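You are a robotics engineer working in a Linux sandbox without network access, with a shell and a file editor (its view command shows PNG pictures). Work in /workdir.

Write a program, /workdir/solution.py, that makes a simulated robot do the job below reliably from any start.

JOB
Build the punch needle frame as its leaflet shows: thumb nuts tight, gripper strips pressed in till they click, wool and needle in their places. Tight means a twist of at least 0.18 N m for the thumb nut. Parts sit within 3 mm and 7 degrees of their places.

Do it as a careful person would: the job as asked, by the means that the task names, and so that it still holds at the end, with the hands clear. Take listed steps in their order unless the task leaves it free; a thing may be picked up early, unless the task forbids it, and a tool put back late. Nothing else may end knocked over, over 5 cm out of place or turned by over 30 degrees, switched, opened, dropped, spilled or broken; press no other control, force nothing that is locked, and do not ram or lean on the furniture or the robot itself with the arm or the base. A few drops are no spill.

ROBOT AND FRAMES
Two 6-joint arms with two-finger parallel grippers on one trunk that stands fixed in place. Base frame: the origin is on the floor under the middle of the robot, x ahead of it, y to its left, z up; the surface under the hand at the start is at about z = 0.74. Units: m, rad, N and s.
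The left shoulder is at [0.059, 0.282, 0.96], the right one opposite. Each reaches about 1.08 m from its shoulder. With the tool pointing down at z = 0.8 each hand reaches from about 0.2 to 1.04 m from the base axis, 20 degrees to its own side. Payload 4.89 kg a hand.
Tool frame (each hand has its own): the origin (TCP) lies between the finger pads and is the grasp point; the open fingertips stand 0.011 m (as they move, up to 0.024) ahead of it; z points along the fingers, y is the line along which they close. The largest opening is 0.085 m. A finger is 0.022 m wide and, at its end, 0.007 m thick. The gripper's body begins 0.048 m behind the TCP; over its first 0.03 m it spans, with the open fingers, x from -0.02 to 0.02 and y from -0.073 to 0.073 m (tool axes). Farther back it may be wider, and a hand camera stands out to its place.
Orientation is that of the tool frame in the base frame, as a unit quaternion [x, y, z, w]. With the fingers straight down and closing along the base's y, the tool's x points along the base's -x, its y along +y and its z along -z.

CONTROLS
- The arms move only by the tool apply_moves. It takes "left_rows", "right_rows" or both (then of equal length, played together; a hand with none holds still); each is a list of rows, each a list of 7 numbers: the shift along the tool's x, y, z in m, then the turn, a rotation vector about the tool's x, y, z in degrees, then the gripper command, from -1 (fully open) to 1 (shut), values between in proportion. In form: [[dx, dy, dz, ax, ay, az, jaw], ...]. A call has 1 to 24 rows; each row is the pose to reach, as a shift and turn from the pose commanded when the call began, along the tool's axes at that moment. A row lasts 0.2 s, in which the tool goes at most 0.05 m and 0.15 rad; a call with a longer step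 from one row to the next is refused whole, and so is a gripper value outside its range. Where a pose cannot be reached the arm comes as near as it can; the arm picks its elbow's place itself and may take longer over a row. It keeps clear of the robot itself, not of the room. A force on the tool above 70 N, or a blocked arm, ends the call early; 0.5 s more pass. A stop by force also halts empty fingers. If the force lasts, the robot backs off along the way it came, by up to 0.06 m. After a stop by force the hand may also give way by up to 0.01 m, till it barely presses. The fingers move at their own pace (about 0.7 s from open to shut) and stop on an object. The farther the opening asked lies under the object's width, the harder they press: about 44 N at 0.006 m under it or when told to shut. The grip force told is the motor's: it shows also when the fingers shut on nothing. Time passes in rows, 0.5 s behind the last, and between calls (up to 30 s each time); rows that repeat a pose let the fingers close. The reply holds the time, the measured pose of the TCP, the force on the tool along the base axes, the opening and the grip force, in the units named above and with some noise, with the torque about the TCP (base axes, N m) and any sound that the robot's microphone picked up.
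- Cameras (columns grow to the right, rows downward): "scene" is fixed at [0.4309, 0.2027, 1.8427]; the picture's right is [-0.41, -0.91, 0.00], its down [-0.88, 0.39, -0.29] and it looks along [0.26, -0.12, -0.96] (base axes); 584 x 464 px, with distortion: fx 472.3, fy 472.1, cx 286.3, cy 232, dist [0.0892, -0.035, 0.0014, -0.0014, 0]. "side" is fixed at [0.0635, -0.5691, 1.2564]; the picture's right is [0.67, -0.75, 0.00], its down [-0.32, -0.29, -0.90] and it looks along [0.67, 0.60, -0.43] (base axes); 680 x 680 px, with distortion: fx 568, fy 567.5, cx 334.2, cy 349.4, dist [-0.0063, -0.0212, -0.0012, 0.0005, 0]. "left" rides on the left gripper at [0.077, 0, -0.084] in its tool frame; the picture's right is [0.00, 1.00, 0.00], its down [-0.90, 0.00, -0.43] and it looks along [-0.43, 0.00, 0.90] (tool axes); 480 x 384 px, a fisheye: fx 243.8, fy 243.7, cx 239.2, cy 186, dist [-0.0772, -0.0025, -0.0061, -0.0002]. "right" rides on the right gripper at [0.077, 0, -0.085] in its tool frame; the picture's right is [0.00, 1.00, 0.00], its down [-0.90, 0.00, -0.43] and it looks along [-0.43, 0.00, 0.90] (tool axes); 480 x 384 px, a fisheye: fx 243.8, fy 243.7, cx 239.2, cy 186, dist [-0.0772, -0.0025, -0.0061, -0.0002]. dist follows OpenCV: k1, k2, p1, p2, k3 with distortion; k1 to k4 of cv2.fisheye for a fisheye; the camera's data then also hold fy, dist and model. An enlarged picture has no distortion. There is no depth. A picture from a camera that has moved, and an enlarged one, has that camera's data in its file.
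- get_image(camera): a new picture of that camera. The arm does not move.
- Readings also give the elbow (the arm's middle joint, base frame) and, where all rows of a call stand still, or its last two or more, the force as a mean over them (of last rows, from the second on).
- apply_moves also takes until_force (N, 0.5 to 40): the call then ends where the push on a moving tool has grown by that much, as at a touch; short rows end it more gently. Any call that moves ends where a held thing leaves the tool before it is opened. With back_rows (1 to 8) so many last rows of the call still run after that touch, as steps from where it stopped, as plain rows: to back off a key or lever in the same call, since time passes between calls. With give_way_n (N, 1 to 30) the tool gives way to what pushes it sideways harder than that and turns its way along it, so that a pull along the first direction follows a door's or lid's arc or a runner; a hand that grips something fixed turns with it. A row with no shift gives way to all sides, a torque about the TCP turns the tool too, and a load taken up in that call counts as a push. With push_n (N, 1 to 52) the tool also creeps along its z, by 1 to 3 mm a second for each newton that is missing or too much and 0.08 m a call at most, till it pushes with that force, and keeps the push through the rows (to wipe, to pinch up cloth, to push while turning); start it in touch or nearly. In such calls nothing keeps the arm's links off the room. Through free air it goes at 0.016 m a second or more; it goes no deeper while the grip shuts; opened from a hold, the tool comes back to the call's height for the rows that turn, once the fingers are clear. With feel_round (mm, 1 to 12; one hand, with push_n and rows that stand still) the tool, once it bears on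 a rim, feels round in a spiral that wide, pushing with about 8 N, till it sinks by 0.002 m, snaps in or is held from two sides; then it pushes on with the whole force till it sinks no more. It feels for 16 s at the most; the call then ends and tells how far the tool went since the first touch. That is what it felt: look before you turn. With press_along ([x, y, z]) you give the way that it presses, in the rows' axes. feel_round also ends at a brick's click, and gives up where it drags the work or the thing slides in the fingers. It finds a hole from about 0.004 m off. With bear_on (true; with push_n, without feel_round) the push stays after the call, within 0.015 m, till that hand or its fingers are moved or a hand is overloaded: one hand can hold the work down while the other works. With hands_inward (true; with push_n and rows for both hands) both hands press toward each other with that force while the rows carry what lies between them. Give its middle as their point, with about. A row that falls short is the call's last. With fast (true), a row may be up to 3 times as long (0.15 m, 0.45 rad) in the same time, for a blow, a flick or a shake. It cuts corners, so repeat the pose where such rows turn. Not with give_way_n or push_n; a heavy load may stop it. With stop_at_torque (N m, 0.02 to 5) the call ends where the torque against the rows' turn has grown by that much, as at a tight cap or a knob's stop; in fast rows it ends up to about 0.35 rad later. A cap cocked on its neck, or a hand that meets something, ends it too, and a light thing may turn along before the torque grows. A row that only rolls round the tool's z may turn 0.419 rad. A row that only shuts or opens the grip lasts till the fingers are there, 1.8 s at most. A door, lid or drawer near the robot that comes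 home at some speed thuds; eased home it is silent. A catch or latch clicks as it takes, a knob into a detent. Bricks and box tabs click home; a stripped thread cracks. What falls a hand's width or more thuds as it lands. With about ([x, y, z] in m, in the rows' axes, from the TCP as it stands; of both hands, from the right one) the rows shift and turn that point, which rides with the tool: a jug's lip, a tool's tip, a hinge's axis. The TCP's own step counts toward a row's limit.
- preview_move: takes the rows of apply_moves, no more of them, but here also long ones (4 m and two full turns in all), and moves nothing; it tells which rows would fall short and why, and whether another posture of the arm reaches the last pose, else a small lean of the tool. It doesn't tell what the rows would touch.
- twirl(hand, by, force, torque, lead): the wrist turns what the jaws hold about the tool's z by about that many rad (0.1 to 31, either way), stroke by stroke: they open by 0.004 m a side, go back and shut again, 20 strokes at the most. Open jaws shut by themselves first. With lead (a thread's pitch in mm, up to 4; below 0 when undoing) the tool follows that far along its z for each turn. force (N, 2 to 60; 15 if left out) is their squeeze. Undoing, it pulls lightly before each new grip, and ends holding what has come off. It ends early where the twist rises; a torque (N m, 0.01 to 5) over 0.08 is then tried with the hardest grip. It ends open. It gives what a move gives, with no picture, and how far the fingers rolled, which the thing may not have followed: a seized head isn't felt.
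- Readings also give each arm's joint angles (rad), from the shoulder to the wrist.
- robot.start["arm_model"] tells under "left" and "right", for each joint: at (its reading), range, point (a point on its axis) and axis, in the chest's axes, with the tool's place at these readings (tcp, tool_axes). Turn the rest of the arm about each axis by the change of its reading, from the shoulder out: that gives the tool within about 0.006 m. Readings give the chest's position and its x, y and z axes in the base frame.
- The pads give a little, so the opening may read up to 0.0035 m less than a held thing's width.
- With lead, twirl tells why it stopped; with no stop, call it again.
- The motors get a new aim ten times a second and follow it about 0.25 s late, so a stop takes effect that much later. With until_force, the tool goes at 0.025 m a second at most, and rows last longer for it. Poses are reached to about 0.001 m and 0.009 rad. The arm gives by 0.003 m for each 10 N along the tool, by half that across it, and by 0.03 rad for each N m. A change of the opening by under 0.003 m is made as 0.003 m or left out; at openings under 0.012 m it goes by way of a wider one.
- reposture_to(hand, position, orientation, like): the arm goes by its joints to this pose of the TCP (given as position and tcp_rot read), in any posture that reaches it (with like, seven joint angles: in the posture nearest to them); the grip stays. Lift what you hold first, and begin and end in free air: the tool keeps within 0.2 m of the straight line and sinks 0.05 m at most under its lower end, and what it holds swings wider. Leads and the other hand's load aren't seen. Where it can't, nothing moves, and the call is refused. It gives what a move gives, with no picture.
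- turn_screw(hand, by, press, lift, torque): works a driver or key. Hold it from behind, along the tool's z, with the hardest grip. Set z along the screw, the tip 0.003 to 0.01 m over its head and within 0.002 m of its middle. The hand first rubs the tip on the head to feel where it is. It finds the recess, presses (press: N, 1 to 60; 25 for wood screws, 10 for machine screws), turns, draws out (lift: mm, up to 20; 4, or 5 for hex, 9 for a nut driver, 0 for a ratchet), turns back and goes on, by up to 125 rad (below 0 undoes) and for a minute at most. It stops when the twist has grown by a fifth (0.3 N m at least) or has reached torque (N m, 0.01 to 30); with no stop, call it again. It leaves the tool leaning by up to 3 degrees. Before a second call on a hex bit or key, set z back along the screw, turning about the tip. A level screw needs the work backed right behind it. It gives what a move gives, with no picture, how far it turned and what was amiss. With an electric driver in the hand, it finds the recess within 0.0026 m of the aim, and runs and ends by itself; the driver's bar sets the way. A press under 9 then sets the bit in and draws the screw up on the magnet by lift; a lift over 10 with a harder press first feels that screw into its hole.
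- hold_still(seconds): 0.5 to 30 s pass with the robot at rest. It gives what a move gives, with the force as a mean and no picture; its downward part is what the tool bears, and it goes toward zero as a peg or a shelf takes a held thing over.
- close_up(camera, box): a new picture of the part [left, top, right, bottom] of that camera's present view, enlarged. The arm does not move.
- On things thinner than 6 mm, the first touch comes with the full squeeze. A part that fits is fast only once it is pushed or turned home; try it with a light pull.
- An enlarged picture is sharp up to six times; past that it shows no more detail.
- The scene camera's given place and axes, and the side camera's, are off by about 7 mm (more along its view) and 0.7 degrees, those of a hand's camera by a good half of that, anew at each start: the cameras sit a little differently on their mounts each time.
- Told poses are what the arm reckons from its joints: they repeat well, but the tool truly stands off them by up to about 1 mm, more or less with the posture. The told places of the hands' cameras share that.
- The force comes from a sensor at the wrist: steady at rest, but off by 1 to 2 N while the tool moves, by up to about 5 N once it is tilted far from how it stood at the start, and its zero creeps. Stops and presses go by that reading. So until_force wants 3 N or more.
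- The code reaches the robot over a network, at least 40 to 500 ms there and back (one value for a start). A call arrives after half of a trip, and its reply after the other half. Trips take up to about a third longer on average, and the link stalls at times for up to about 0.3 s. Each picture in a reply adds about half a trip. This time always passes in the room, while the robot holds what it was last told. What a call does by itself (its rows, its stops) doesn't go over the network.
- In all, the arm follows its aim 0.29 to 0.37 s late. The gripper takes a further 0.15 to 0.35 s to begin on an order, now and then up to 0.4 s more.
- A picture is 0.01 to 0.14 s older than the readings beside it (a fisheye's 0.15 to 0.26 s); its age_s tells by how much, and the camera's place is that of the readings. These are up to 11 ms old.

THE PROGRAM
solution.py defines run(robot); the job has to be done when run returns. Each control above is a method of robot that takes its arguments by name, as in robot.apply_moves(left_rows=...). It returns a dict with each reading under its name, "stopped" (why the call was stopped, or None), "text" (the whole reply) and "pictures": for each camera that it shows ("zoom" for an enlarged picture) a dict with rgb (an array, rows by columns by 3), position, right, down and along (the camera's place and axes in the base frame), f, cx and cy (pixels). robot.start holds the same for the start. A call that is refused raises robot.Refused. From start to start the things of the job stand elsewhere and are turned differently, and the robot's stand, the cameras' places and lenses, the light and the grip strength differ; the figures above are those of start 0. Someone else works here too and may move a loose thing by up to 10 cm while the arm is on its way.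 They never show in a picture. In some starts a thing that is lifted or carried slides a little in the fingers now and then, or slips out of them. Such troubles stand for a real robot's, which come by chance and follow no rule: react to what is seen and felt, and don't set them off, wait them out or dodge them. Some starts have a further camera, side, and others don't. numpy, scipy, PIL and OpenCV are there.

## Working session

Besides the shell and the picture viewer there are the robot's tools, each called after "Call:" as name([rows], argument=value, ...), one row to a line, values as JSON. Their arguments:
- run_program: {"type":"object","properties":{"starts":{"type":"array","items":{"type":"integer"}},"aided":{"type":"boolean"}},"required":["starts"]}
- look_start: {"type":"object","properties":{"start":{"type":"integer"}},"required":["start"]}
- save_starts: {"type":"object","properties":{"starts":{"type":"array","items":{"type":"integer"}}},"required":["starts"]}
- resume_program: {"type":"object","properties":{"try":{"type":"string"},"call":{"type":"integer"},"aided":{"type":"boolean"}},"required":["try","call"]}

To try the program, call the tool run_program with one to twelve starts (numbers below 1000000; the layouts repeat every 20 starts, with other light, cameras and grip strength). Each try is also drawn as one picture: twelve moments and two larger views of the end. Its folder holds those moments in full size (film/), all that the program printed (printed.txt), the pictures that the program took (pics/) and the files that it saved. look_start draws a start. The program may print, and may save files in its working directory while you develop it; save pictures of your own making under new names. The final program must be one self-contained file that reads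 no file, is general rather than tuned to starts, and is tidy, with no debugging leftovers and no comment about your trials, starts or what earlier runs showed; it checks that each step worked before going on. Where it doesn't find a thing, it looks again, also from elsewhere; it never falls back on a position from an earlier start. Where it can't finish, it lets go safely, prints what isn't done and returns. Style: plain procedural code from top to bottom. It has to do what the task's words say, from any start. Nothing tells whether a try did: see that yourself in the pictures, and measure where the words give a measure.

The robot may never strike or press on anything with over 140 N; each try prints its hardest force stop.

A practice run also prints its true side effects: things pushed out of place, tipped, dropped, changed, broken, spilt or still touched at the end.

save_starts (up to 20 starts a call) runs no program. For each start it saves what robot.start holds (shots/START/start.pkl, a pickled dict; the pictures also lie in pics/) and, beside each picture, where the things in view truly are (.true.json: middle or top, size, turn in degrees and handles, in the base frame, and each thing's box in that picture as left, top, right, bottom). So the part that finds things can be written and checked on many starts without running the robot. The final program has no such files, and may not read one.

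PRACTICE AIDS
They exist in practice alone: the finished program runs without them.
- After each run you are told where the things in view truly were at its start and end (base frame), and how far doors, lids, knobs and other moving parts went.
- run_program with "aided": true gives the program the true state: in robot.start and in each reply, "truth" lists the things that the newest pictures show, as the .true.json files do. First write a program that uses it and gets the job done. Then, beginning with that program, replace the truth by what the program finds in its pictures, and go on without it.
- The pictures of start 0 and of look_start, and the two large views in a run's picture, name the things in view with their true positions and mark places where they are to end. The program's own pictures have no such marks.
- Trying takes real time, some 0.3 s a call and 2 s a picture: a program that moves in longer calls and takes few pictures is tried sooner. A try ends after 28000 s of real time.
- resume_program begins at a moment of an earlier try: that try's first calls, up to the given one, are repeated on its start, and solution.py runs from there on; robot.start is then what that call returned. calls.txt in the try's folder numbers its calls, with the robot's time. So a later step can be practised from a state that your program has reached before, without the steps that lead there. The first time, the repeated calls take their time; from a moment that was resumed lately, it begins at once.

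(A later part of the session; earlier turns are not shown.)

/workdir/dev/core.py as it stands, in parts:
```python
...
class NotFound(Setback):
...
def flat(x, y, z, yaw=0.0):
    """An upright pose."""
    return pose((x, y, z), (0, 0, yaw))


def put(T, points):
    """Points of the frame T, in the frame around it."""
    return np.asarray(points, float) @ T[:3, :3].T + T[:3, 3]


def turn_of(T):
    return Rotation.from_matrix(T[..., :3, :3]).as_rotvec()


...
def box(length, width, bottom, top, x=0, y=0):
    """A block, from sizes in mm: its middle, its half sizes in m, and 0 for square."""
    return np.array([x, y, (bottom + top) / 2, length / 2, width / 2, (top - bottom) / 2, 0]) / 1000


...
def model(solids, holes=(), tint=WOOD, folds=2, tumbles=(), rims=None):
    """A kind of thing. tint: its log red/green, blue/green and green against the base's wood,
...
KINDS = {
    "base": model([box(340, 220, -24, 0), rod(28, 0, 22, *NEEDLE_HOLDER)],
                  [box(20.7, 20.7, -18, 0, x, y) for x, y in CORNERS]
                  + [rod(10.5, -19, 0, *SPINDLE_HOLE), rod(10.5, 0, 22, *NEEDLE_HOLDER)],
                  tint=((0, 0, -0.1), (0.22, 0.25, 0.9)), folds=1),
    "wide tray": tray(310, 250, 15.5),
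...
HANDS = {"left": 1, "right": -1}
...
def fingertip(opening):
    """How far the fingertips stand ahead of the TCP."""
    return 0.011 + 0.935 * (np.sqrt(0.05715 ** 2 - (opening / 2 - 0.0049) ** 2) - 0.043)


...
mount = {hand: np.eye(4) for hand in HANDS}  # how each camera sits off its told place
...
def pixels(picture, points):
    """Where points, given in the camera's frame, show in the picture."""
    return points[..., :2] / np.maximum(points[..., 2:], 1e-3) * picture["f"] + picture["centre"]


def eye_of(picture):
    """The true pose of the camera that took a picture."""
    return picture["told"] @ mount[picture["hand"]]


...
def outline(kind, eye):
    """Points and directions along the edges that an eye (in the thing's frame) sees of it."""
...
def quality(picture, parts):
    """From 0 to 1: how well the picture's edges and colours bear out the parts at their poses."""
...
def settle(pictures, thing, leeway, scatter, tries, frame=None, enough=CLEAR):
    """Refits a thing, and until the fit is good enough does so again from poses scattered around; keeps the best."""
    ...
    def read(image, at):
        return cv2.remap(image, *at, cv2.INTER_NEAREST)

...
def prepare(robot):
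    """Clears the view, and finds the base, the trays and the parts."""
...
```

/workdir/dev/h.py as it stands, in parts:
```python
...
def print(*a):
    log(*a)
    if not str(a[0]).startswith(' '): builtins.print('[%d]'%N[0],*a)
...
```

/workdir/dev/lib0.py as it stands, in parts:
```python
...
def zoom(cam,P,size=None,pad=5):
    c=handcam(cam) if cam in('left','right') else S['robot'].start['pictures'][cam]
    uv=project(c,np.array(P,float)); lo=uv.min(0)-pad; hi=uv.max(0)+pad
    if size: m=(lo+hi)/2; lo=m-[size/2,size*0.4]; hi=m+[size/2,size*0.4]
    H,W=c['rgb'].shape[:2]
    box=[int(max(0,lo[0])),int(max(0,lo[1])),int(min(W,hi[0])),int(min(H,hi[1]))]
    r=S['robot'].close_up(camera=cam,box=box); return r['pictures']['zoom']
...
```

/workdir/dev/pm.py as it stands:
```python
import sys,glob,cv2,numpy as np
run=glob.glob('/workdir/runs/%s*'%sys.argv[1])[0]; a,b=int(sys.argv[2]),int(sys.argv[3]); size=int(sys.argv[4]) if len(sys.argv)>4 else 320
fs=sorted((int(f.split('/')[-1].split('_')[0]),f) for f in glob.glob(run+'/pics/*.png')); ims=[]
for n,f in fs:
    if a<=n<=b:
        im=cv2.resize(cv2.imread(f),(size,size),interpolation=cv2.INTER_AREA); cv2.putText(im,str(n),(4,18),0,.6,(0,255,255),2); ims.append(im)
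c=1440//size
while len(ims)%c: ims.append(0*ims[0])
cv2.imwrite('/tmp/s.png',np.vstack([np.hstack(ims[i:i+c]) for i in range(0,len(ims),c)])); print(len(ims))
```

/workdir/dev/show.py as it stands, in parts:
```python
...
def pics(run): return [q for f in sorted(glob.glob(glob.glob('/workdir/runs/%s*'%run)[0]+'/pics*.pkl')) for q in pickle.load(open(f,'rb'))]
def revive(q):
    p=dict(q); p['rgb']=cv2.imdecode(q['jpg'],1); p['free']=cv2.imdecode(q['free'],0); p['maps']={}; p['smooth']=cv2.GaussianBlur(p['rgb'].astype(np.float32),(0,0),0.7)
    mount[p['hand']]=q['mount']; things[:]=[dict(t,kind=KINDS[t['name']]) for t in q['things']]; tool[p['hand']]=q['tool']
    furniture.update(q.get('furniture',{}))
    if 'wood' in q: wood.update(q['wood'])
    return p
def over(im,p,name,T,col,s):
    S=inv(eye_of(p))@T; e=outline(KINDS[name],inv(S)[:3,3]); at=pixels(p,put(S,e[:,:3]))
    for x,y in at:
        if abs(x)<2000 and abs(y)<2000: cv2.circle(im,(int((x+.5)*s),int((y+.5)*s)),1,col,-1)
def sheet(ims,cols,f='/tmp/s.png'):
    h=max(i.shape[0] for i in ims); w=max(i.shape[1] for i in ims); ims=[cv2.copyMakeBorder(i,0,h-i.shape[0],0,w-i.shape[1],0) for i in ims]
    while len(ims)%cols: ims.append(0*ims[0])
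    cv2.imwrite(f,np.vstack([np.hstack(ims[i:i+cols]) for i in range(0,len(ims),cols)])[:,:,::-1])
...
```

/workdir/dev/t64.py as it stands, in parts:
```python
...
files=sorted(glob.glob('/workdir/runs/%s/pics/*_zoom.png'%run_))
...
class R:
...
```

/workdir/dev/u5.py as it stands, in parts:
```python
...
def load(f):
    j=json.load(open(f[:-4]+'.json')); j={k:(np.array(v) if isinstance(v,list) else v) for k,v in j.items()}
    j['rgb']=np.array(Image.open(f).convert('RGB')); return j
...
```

```bash
cd /workdir/dev; python3 - <<'EOF'
from show import *
P=pics('038_start179'); C=[q for q in P if q['by'].startswith('look<calibrate')]
ims=[]
for q in C[:8]:
    p=revive(q); im=p['rgb'].copy(); print(q['n'],q['hand'],(q['tool'][:3,3]*1e3).round(),q['tool'][:3,2].round(2),q['tool'][:3,0].round(2),p['f']); ims.append(cv2.resize(im,(360,360)))
sheet(ims,4)
EOF
```

```text
8 left [ 794.  157. 1069.] [-0.  0. -1.] [-1.  0.  0.] 343.2
10 left [816. 189. 959.] [-0.05 -0.29 -0.95] [-0.16 -0.94  0.3 ] 233.3
12 left [768. 156. 940.] [ 0.3   0.   -0.96] [-0.96  0.   -0.3 ] 190.8
14 left [805. 184. 972.] [-0.    0.01 -1.  ] [-0.17  0.99  0.01] 229.5
17 right [ 751.  119. 1062.] [ 0.14  0.14 -0.98] [-0.99  0.01 -0.14] 335.2
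19 right [759. 138. 968.] [ 0.23 -0.02 -0.97] [-0.2  -0.98 -0.03] 224.2
21 right [769. 162. 941.] [ 0.3  -0.   -0.96] [-0.96  0.   -0.3 ] 192.2
23 right [776. 160. 967.] [ 0.14  0.14 -0.98] [-0.18  0.98  0.12] 225.7
```

View /tmp/s.png

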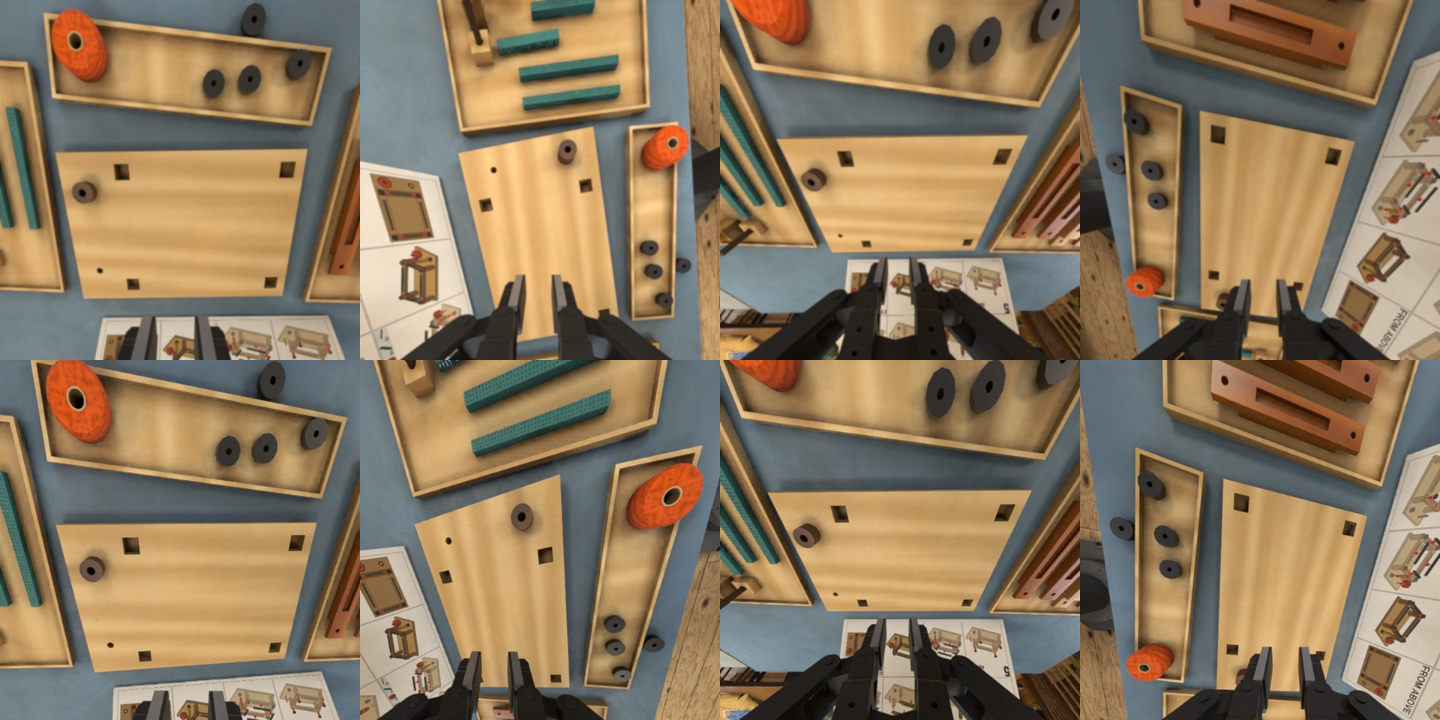

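```bash
cd /workdir/dev; sed -e '/^core.prepare/d' -e 's/^        print(files.*//' -e 's/print(.  spot.*; return r/return r/' t64.py > u7.py; cat >> u7.py <<'EOF'
from show import over,sheet
np.set_printoptions(precision=1,suppress=True,linewidth=200)
core.survey=lambda b:None; core.overview=lambda:None; core.find_leaflet=lambda b:None
SEEN=[]; _sp=core.spot
def sp2(v,name,**k):
    r=_sp(v,name,**k); p=v[0][0]; SEEN.append((p,r and inv(eye_of(p))@r['pose']))
    print('  view',p['hand'],files[rob.k-1][-12:],(p['told'][:3,3]*1e3).round(),r and ('%.2f'%quality(p,[r]),r['pose'][:3,3]*1e3,turn_of(r['pose']@flat(0,0,0,np.pi/2))*1e3)); return r
core.spot=sp2
_cal=core.calibrate; ims=[]
def cal(h,b):
    SEEN.clear(); _cal(h,b); print(h,mount[h][:3,3]*1e3,turn_of(mount[h])*1e3,'base',b['pose'][:3,3]*1e3,[round(float(quality(p,[b])),2) for p,_ in SEEN])
    for p,S in SEEN:
        im=p['rgb'].copy(); over(im,p,'base',b['pose'],(255,0,0),1); ims.append(cv2.resize(im,(360,360),interpolation=cv2.INTER_AREA))
core.calibrate=cal
rob=R(); core.prepare(rob); sheet(ims,4)
EOF
python3 u7.py 039_start199
```

```text
  view left 008_zoom.png [ 612.  100. 1228.] ('0.82', array([799.7, 164. , 770.2]), array([ 2.8, -1.2, 13.1]))
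  view left 011_zoom.png [ 713.  164. 1154.] ('0.99', array([799.6, 164.4, 769.6]), array([ 4.8, -1.3, 13.8]))
  view left 013_zoom.png [ 803.  149. 1063.] ('0.99', array([802.7, 160.3, 771. ]), array([-0.6,  3.8, 11.5]))
  view left 016_zoom.png [666. 164. 999.] ('0.83', array([798.2, 163.2, 768.2]), array([ 3.1,  1.1, 14.8]))
  view left 019_zoom.png [ 788.  267. 1056.] ('0.99', array([803.5, 167.3, 769.4]), array([ 3.4, -7.7, 13.8]))
left [2.  2.  6.5] [ 0.6 -8.4  0.1] base [803.9 162.9 764.6] [0.99, 0.99, 0.83, 0.99]
  view right 023_zoom.png [ 664.  109. 1136.] ('0.88', array([804. , 162.4, 771. ]), array([ 1.4, -9.9, 18.7]))
  view right 026_zoom.png [ 725.   64. 1048.] ('0.98', array([805.4, 162.4, 771.4]), array([ 2.2, -7.7, 13.5]))
  view right 028_zoom.png [670. 162. 999.] ('0.84', array([801.6, 161.3, 769.8]), array([-4.6, -5.3, 11.8]))
  view right 031_zoom.png [ 751.  225. 1059.] ('1.00', array([800.9, 163.3, 770. ]), array([-2.3, -0.2, 13.3]))
right [5.7 1.4 5.9] [ 10.2 -10.8   4.5] base [804.2 164.1 765.2] [0.83, 0.98, 0.83, 1.0]
```

View /tmp/s.png

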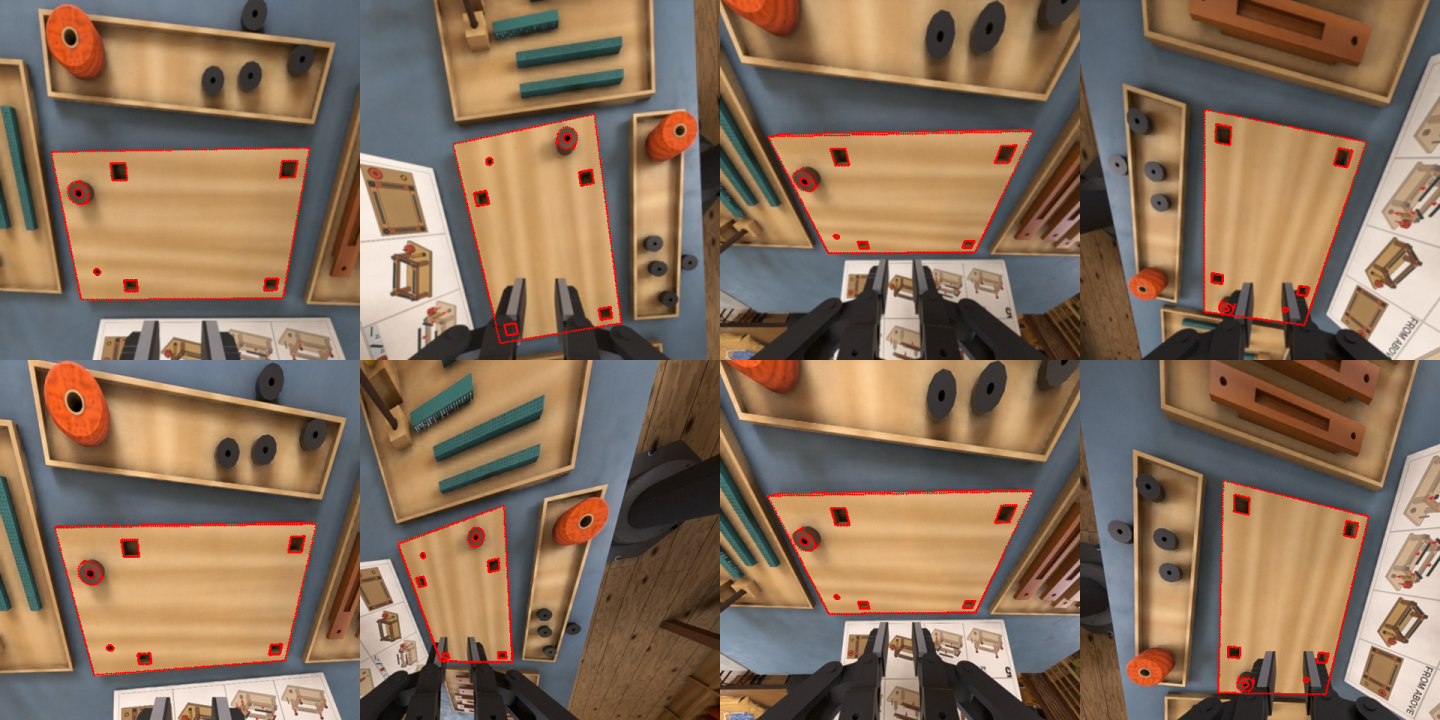

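```bash
cd /workdir/dev; python3 - <<'EOF'
from show import *
ims=[]
for run in ('038_start165','038_start169','037_start153'):
    P=pics(run); q=[q for q in P if q['by'].startswith('look<calibrate')][3]; p=revive(q)
    S=inv(eye_of(p))@q['tool']; tip=fingertip(.02)
    # rectified onto the plane x=+11 mm of the tool
    ys,zs=np.meshgrid(np.arange(-240,240)*1e-4,tip+0.008-np.arange(520)*1e-4)
    at=pixels(p,put(S,np.dstack([0*ys+0.011,ys,zs])))
    im=cv2.remap(p['rgb'],np.float32(at),None,cv2.INTER_CUBIC)
    for y in (-14,-10,10,14): im[::6,240+10*y]=(255,0,0)
    for z in (0,10,20,30,37): im[80+10*z,::6]=(0,255,0)
    ims.append(im)
sheet(ims,3)
EOF
```

```text
(no output)
```

View /tmp/s.png

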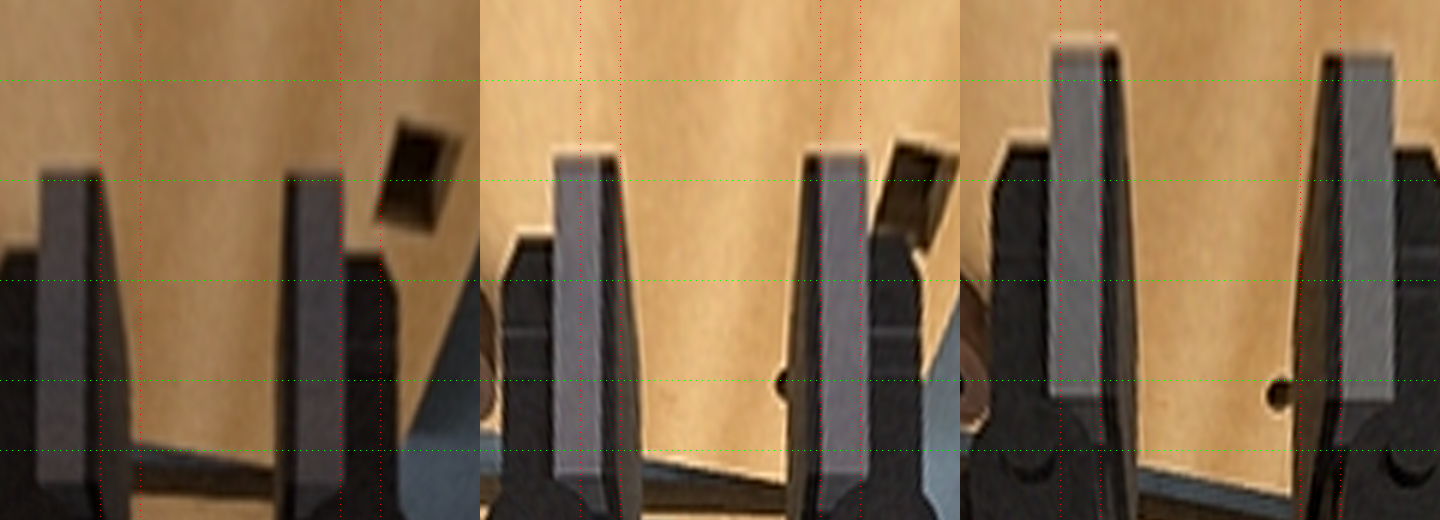

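```bash
cd /workdir/dev; cat > u8.py <<'EOF'
from show import *
import os
np.set_printoptions(precision=1,suppress=True,linewidth=200)
tip=fingertip(.02)*1e3
PADS=model([box(22,6.4,tip-37.5,tip,y=s*13.2) for s in(-1,1)],tint=((0,0,0),(9,9,9)))
ims=[]
for d in sorted(glob.glob('/workdir/runs/03[78]*')):
    if not glob.glob(d+'/pics00.pkl'): continue
    P=pics(os.path.basename(d)); line=os.path.basename(d)
    for h in HANDS:
        M=[q for q in P if q['hand']==h][-1]['mount']
        v=[(put(inv(q['tool'])@T,KINDS[name]['middle'] if name=='nut' else [0,0,.075])*1e3)[1] for q in P if q['hand']==h and q['by'].startswith('check_grip<carry') and q['fits'] for name,T,s in [max(q['fits'],key=lambda f:f[2])] if s>.7 and name in('leg','nut','spindle','needle')]
        line+=' | %s held %5.1f'%(h[0],np.median(v))
        for k in (1,3):
            q=[q for q in P if q['by'].startswith('look<calibrate') and q['hand']==h][k]; p=revive(q); mount[h]=M; p['free'][:]=1
            t=dict(name='pads',kind=PADS,pose=q['tool'])
            s=settle([p],t,(.002,.002,.002,1e-4,1e-4,1e-4),(.003,.003,.003,0,0,0),12)
            line+=' %.2f %s'%(s,(inv(q['tool'])@t['pose'])[:3,3]*1e3)
        if len(ims)<6:
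            im=cv2.resize(p['rgb'],None,fx=3,fy=3); S=inv(eye_of(p))@t['pose']; e=outline(PADS,inv(S)[:3,3]); at=pixels(p,put(S,e[:,:3]))
            for x,y in at: cv2.circle(im,(int((x+.5)*3),int((y+.5)*3)),1,(255,0,0),-1)
            ims.append(im[-460:,480:960])
    print(line,flush=True)
sheet(ims,3)
EOF
python3 u8.py
```

```text
037_start153 | l held   0.0 0.65 [0.8 0.6 0.3] 0.67 [-0.2 -0.1 -0.2] | r held   0.4 0.64 [ 1.1  0.6 -4.9] 0.62 [0.  0.1 0. ]
037_start158 | l held   0.1 0.69 [ 0.8  0.7 -5.3] 0.72 [ 0.7 -0.4 -4.8] | r held   0.2 0.66 [-1.4  0.2 -2.9] 0.73 [-0.3  0.  -4.3]
037_start159 | l held  -1.2 0.64 [-0.5 -0.5 -1.9] 0.67 [-0.8 -0.9 -3.6] | r held   0.0 0.68 [ 0.5  0.3 -4.3] 0.66 [ 1.   0.3 -1.7]
037_start160 | l held   0.6 0.64 [-1.1  0.1 -2.1] 0.66 [-0.2  1.1  0.4] | r held  -0.3 0.64 [-0.9 -0.4 -2.1] 0.67 [ 0.2 -0.  -0. ]
037_start161 | l held   0.2 0.61 [ 0.1  0.6 -0.6] 0.62 [-0.2 -0.5 -0.5] | r held   0.4 0.94 [-0.7  0.7 -2.7] 0.71 [-0.3  0.6  0.1]
037_start162 | l held   0.3 0.65 [ 1.6  1.  -1.2] 0.66 [ 0.5  0.2 -0.3] | r held   0.4 0.90 [-0.3  0.4 -4.1] 0.67 [ 0.3  0.  -1. ]
037_start163 | l held   0.4 0.64 [-0.   0.2  0.7] 0.65 [-0.7  1.1  0.5] | r held   0.5 0.62 [ 0.2  0.4 -4.2] 0.65 [ 0.9 -0.  -0.7]
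037_start164 | l held  -0.6 0.64 [ 1.3 -1.1 -0.5] 0.65 [ 0.3 -0.5  0. ] | r held  -0.1 0.64 [-0.1  0.1 -3. ] 0.74 [-0.1  0.1 -4.6]
037_start173 | l held   0.4 0.58 [-0.9  0.6 -1.5] 0.59 [0.1 0.1 0.7] | r held   0.3 0.58 [ 0.8  0.2 -0.5] 0.64 [ 0.8  0.7 -0.9]
037_start174 | l held   0.8 0.67 [ 0.5  0.4 -0.8] 0.67 [-0.3  1.5 -0.8] | r held   0.4 0.67 [ 1.2  0.3 -2.5] 0.72 [ 0.5  0.3 -1.4]
037_start178 | l held   1.3 0.62 [ 0.4  0.9 -0.6] 0.63 [ 1.4  0.9 -0.5] | r held   0.5 0.77 [ 1.5  0.6 -5. ] 0.73 [ 1.3  0.6 -3.7]
038_start165 | l held   0.0 0.66 [-1.  -0.2 -3.1] 0.63 [ 1.4 -0.1 -0.7] | r held   0.6 0.65 [ 0.7  0.3 -0.1] 0.65 [ 0.8  0.9 -0.4]
038_start166 | l held   0.3 0.58 [ 0.9  1.  -4.2] 0.62 [ 0.7  0.3 -1.6] | r held   0.3 0.96 [ 1.   0.4 -6.1] 0.66 [ 0.7 -0.1 -0.6]
038_start167 | l held   0.4 0.66 [ 0.9  0.6 -4.4] 0.71 [ 0.   0.4 -4.3] | r held   0.4 0.63 [ 1.7  0.8 -1.6] 0.64 [ 1.2  0.6 -1.3]
038_start168 | l held  -0.5 0.64 [ 1.1 -0.6 -0. ] 0.62 [-0.2 -0.   0.1] | r held  -0.3 0.67 [-0.6  0.   1.2] 0.65 [-0.4 -0.3  0.7]
038_start169 | l held  -0.1 0.65 [-0.3 -0.3 -2.7] 0.67 [ 0.2  0.1 -4.2] | r held   0.2 0.59 [ 1.   0.2 -4.5] 0.64 [ 0.5 -0.   1.2]
038_start170 | l held   0.6 0.64 [ 0.7 -0.2 -0.4] 0.74 [ 1.1  0.1 -4.2] | r held  -0.1 0.93 [-0.2 -0.3 -3.2] 0.66 [0.3 0.  0.3]
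038_start171 | l held   0.3 0.65 [-1.7 -0.2 -0.1] 0.63 [-1.   1.1  0.8] | r held   0.2 0.91 [ 1.2  0.3 -5.2] 0.63 [ 0.8  0.3 -0.5]
038_start172 | l held   0.8 0.65 [ 0.9  0.  -1.1] 0.66 [ 1.   1.3 -0.6] | r held   0.1 0.62 [-0.1  0.3 -1.1] 0.67 [ 0.3  0.2 -0.9]
038_start175 | l held  -0.4 0.64 [ 0.7  0.4 -3.3] 0.71 [-0.2 -0.9 -4. ] | r held   0.4 0.74 [-0.2  0.5 -3.6] 0.72 [-0.2  0.1 -3.9]
038_start176 | l held  -0.7 0.62 [ 1.3 -0.2 -0.4] 0.64 [ 0.7 -0.6 -0.6] | r held   0.4 0.85 [-1.3  0.8 -2.9] 0.65 [-1.1  0.7 -0. ]
038_start179 | l held   0.4 0.59 [ 0.2 -0.1 -0.1] 0.60 [0.4 0.7 1.2] | r held   0.6 0.70 [-1.   0.5 -2.3] 0.66 [-0.4  0.7  0.1]
038_start193 | l held   0.5 0.61 [-0.5  0.3 -0.1] 0.66 [ 0.9  0.2 -0.2] | r held   0.6 0.60 [ 0.4  0.1 -1.3] 0.68 [ 1.1  0.8 -0.9]
```

View /tmp/s.png

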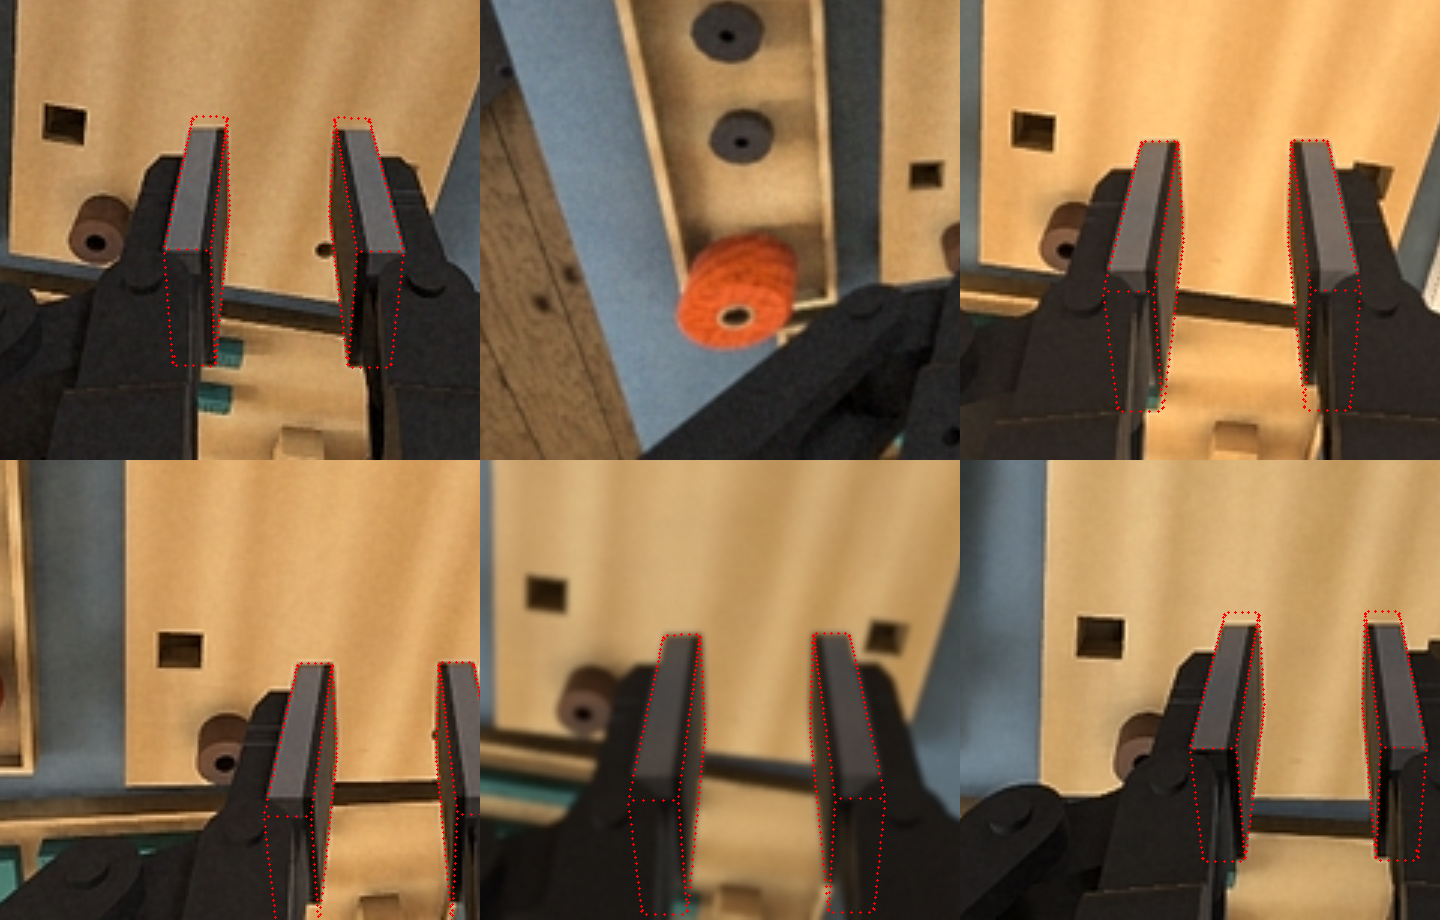

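```bash
cd /workdir; cat > dev/pm2.py <<'EOF'
# pictures that precede each regroup (wide look at the base followed by the three trays)
import sys,glob,cv2,json,numpy as np
ims=[]; K=4
for r in sys.argv[1:]:
    r,_,which=r.partition(':'); run=glob.glob('/workdir/runs/%s*'%r)[0]
    fs=sorted((int(f.split('/')[-1].split('_')[0]),f) for f in glob.glob(run+'/pics/*zoom.png')); J=[json.load(open(f[:-3]+'json')) for _,f in fs]
    wide=[j['position'][2]>1.08 and j['position'][2]<1.5 for j in J]
    at=[i for i in range(20,len(J)-3) if all(wide[i:i+4]) and not wide[i-1]]
    print(r,[fs[i][0] for i in at])
    for k,i in enumerate(at):
        if which and str(k) not in which.split(','): continue
        for n,f in fs[i-K:i+2]:
            im=cv2.resize(cv2.imread(f),(240,240),interpolation=cv2.INTER_AREA); cv2.putText(im,r[-3:]+':'+str(n),(4,18),0,.6,(0,255,255),2); ims.append(im)
cv2.imwrite('/tmp/s.png',np.vstack([np.hstack(ims[i:i+6]) for i in range(0,len(ims),6)]))
EOF
python3 dev/pm2.py 039_start180:1,2 039_start181 039_start187:3 039_start177:1
```

```text
039_start180 [294, 797, 828]
039_start181 [801]
039_start187 [311, 340, 707, 1009]
039_start177 [107, 752, 805]
```

View /tmp/s.png

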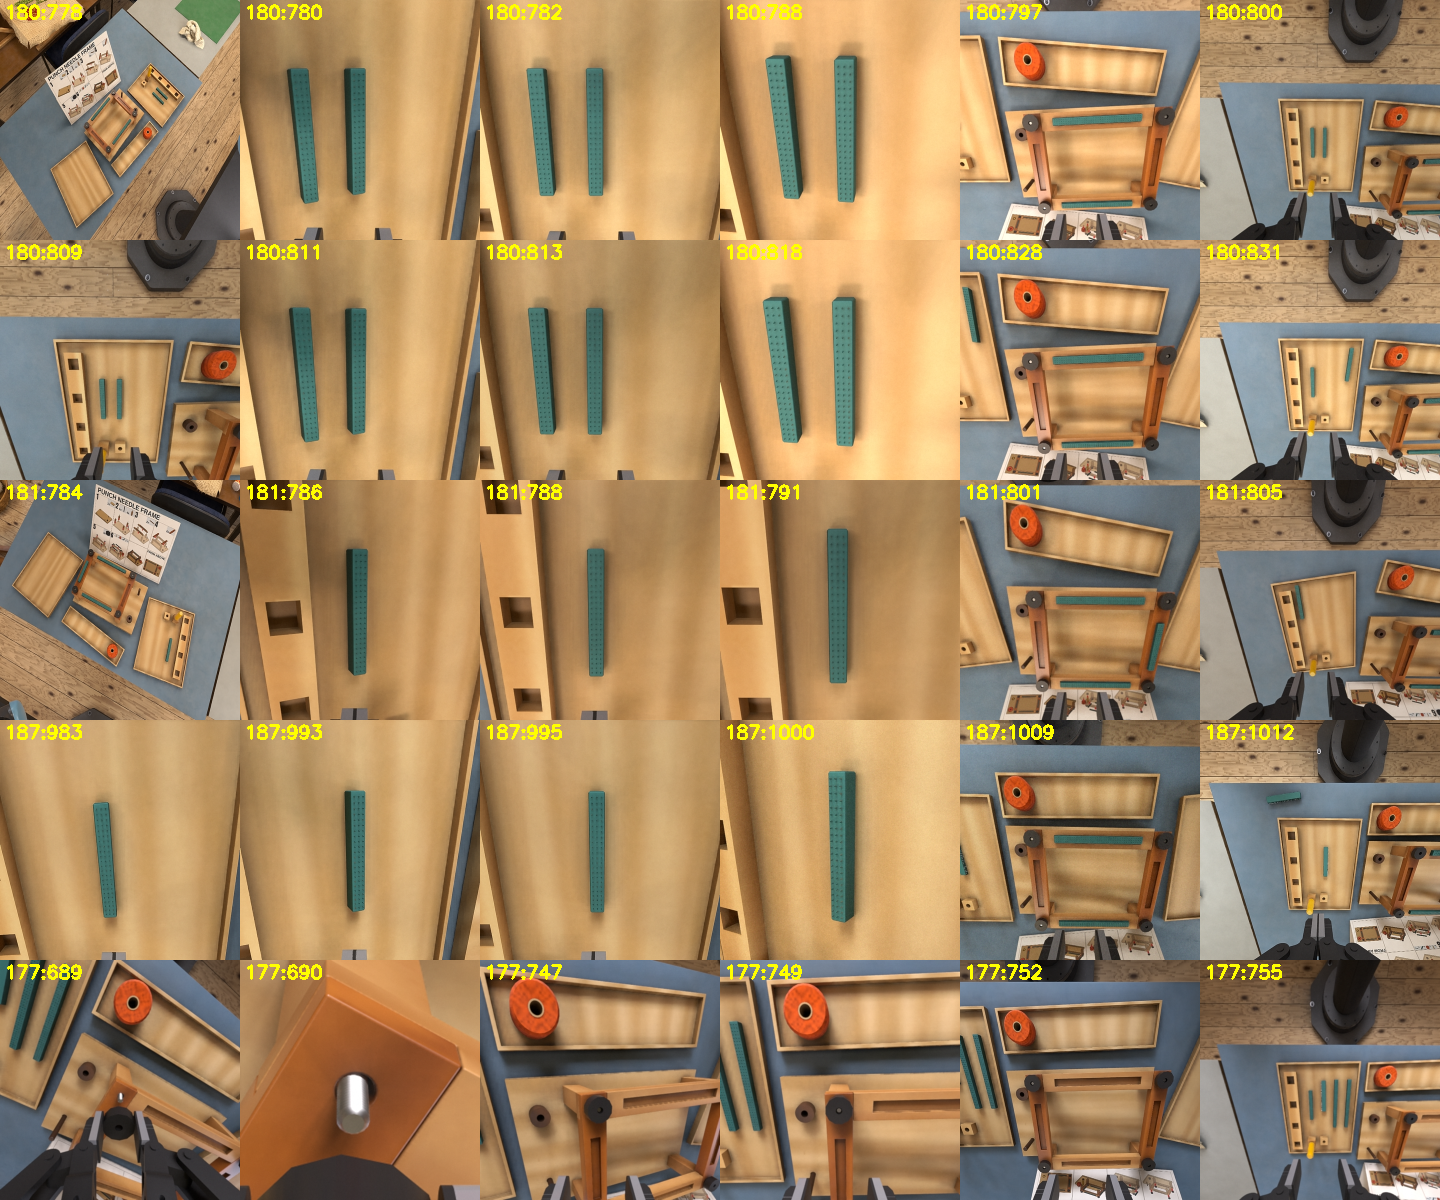

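```bash
cd /workdir; cat > dev/cn.py <<'EOF'
import sys,glob
run=glob.glob('/workdir/runs/%s*'%sys.argv[1])[0]
ns=sorted(int(f.split('/')[-1].split('_')[0]) for f in glob.glob(run+'/pics/*zoom.png')); L=open(run+'/calls.txt').read().split('\n')
C=[i for i,l in enumerate(L) if 'close_up' in l]; assert len(C)==len(ns)
for n in sys.argv[2:]:
    i=C[ns.index(int(n))]; print(n,'->',' | '.join(L[i:i+10]))
EOF
python3 dev/cn.py 039_start180 788 818;python3 dev/cn.py 039_start181 791;python3 dev/cn.py 039_start187 1000; python3 dev/cn.py 039_start177 690 747 749; python3 dev/pm.py 039_start177 745 790 240
```

```text
788 -> 728 1738.5 s close_up | 729 1740.0 s apply_moves | 730 1741.1 s apply_moves | 731 1742.2 s apply_moves | 732 1744.9 s apply_moves | 733 1747.2 s apply_moves | 734 1749.1 s apply_moves | 735 1755.0 s apply_moves | 736 1757.9 s apply_moves | 737 1758.0 s close_up
818 -> 758 1810.4 s close_up | 759 1811.8 s apply_moves | 760 1813.7 s apply_moves | 761 1814.8 s apply_moves | 762 1817.5 s apply_moves | 763 1819.0 s apply_moves | 764 1820.7 s apply_moves | 765 1826.8 s apply_moves | 766 1829.7 s apply_moves | 767 1829.8 s close_up
791 -> 732 1665.8 s close_up | 733 1667.2 s apply_moves | 734 1668.3 s apply_moves | 735 1669.4 s apply_moves | 736 1672.1 s apply_moves | 737 1673.7 s apply_moves | 738 1675.2 s apply_moves | 739 1681.2 s apply_moves | 740 1684.8 s apply_moves | 741 1688.5 s apply_moves
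1000 -> 938 2158.8 s close_up | 939 2160.4 s apply_moves | 940 2161.6 s apply_moves | 941 2162.8 s apply_moves | 942 2165.6 s apply_moves | 943 2167.6 s apply_moves | 944 2169.2 s apply_moves | 945 2175.0 s apply_moves | 946 2177.8 s apply_moves | 947 2177.9 s close_up
690 -> 634 1442.5 s close_up | 635 1444.8 s apply_moves | 636 1445.9 s apply_moves | 637 1447.4 s apply_moves | 638 1451.8 s apply_moves | 639 1457.5 s apply_moves | 640 1462.9 s apply_moves | 641 1464.6 s apply_moves | 642 1470.4 s apply_moves | 643 1475.7 s apply_moves
747 -> 688 1629.3 s close_up | 689 1630.8 s apply_moves | 690 1630.9 s close_up | 691 1637.6 s apply_moves | 692 1640.8 s apply_moves | 693 1640.9 s close_up | 694 1644.8 s apply_moves | 695 1647.9 s apply_moves | 696 1648.0 s close_up | 697 1652.7 s apply_moves
749 -> 690 1630.9 s close_up | 691 1637.6 s apply_moves | 692 1640.8 s apply_moves | 693 1640.9 s close_up | 694 1644.8 s apply_moves | 695 1647.9 s apply_moves | 696 1648.0 s close_up | 697 1652.7 s apply_moves | 698 1655.8 s apply_moves | 699 1655.9 s close_up
18
```

View /tmp/s.png

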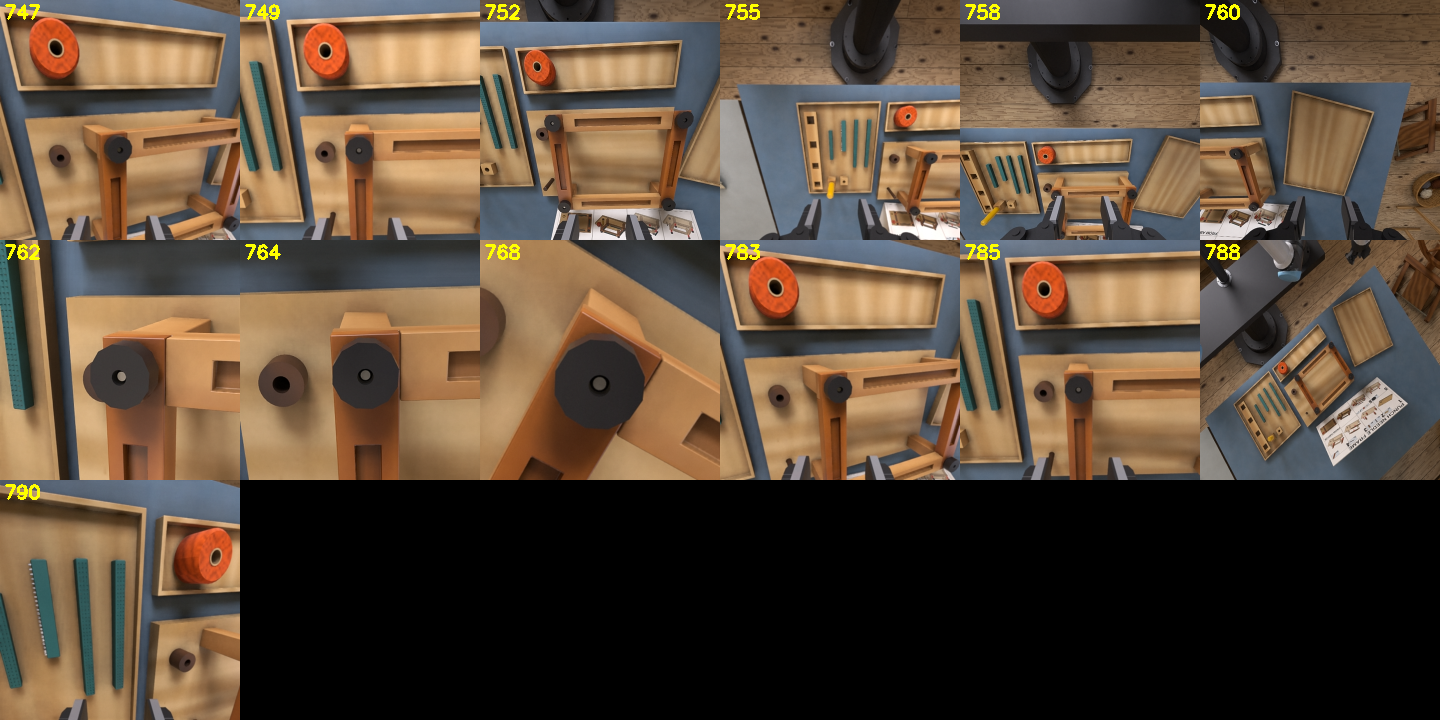

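```bash
cd /workdir && md5sum solution.py final_b.py && wc -l src/*.py && diff -rq src src_b; grep -n "^def " src/p4_job.py
```

```text
38ed031a0c68a6cc21635cd64252be31  solution.py
38ed031a0c68a6cc21635cd64252be31  final_b.py
   369 src/p0_shapes.py
   269 src/p1_arm.py
   669 src/p2_see.py
   298 src/p3_plan.py
   603 src/p4_job.py
  2208 total
3:def close_on(hand, thing, grasp, width):
13:def check_grip(hand, thing, in_view=True):
35:def take_hold(thing, way):
56:def touch_down(hand, on_top):
64:def lift_off(hand):
68:def drag(hand, on_top, shift, force):
78:def make_room(thing):
95:def trim(hand, target, about=None):
107:def let_go(hand, opening, away):
116:def pass_over(giver, thing, grasp, width):
140:def check_base(hand, picture):
156:def hosts_of(name, ideal):
162:def goal_of(name, ideal):
173:def check_host(hand, host):
188:def take_aim(hand, thing, ideal):
204:def still_to_go(thing, goal):
209:def work_in(hand, thing, goal):
222:def tap_on(hand, nut, goal, spread):
242:def lower(hand, thing, goal, depth):
274:def misplacement(thing, ideal):
283:def confirm(hand, thing, felt):
299:def count_in(thing):
307:def carry(thing, way):
319:def set_down(hand, thing):
342:def regroup():
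364:def swing(hand, nut, to_sink):
378:def load_on(hand, point):
384:def tighten(hand, nut):
423:def press_on(strip, alongs, forces=()):
437:def click_in(strip):
468:def find_again(part, goal):
476:def choose(name, goal):
505:def bring_nearer(thing, way):
516:def advance(name, ideal):
548:def missing(parts):
554:def do_step(parts):
573:def prepare(robot):
589:def run(robot):
```

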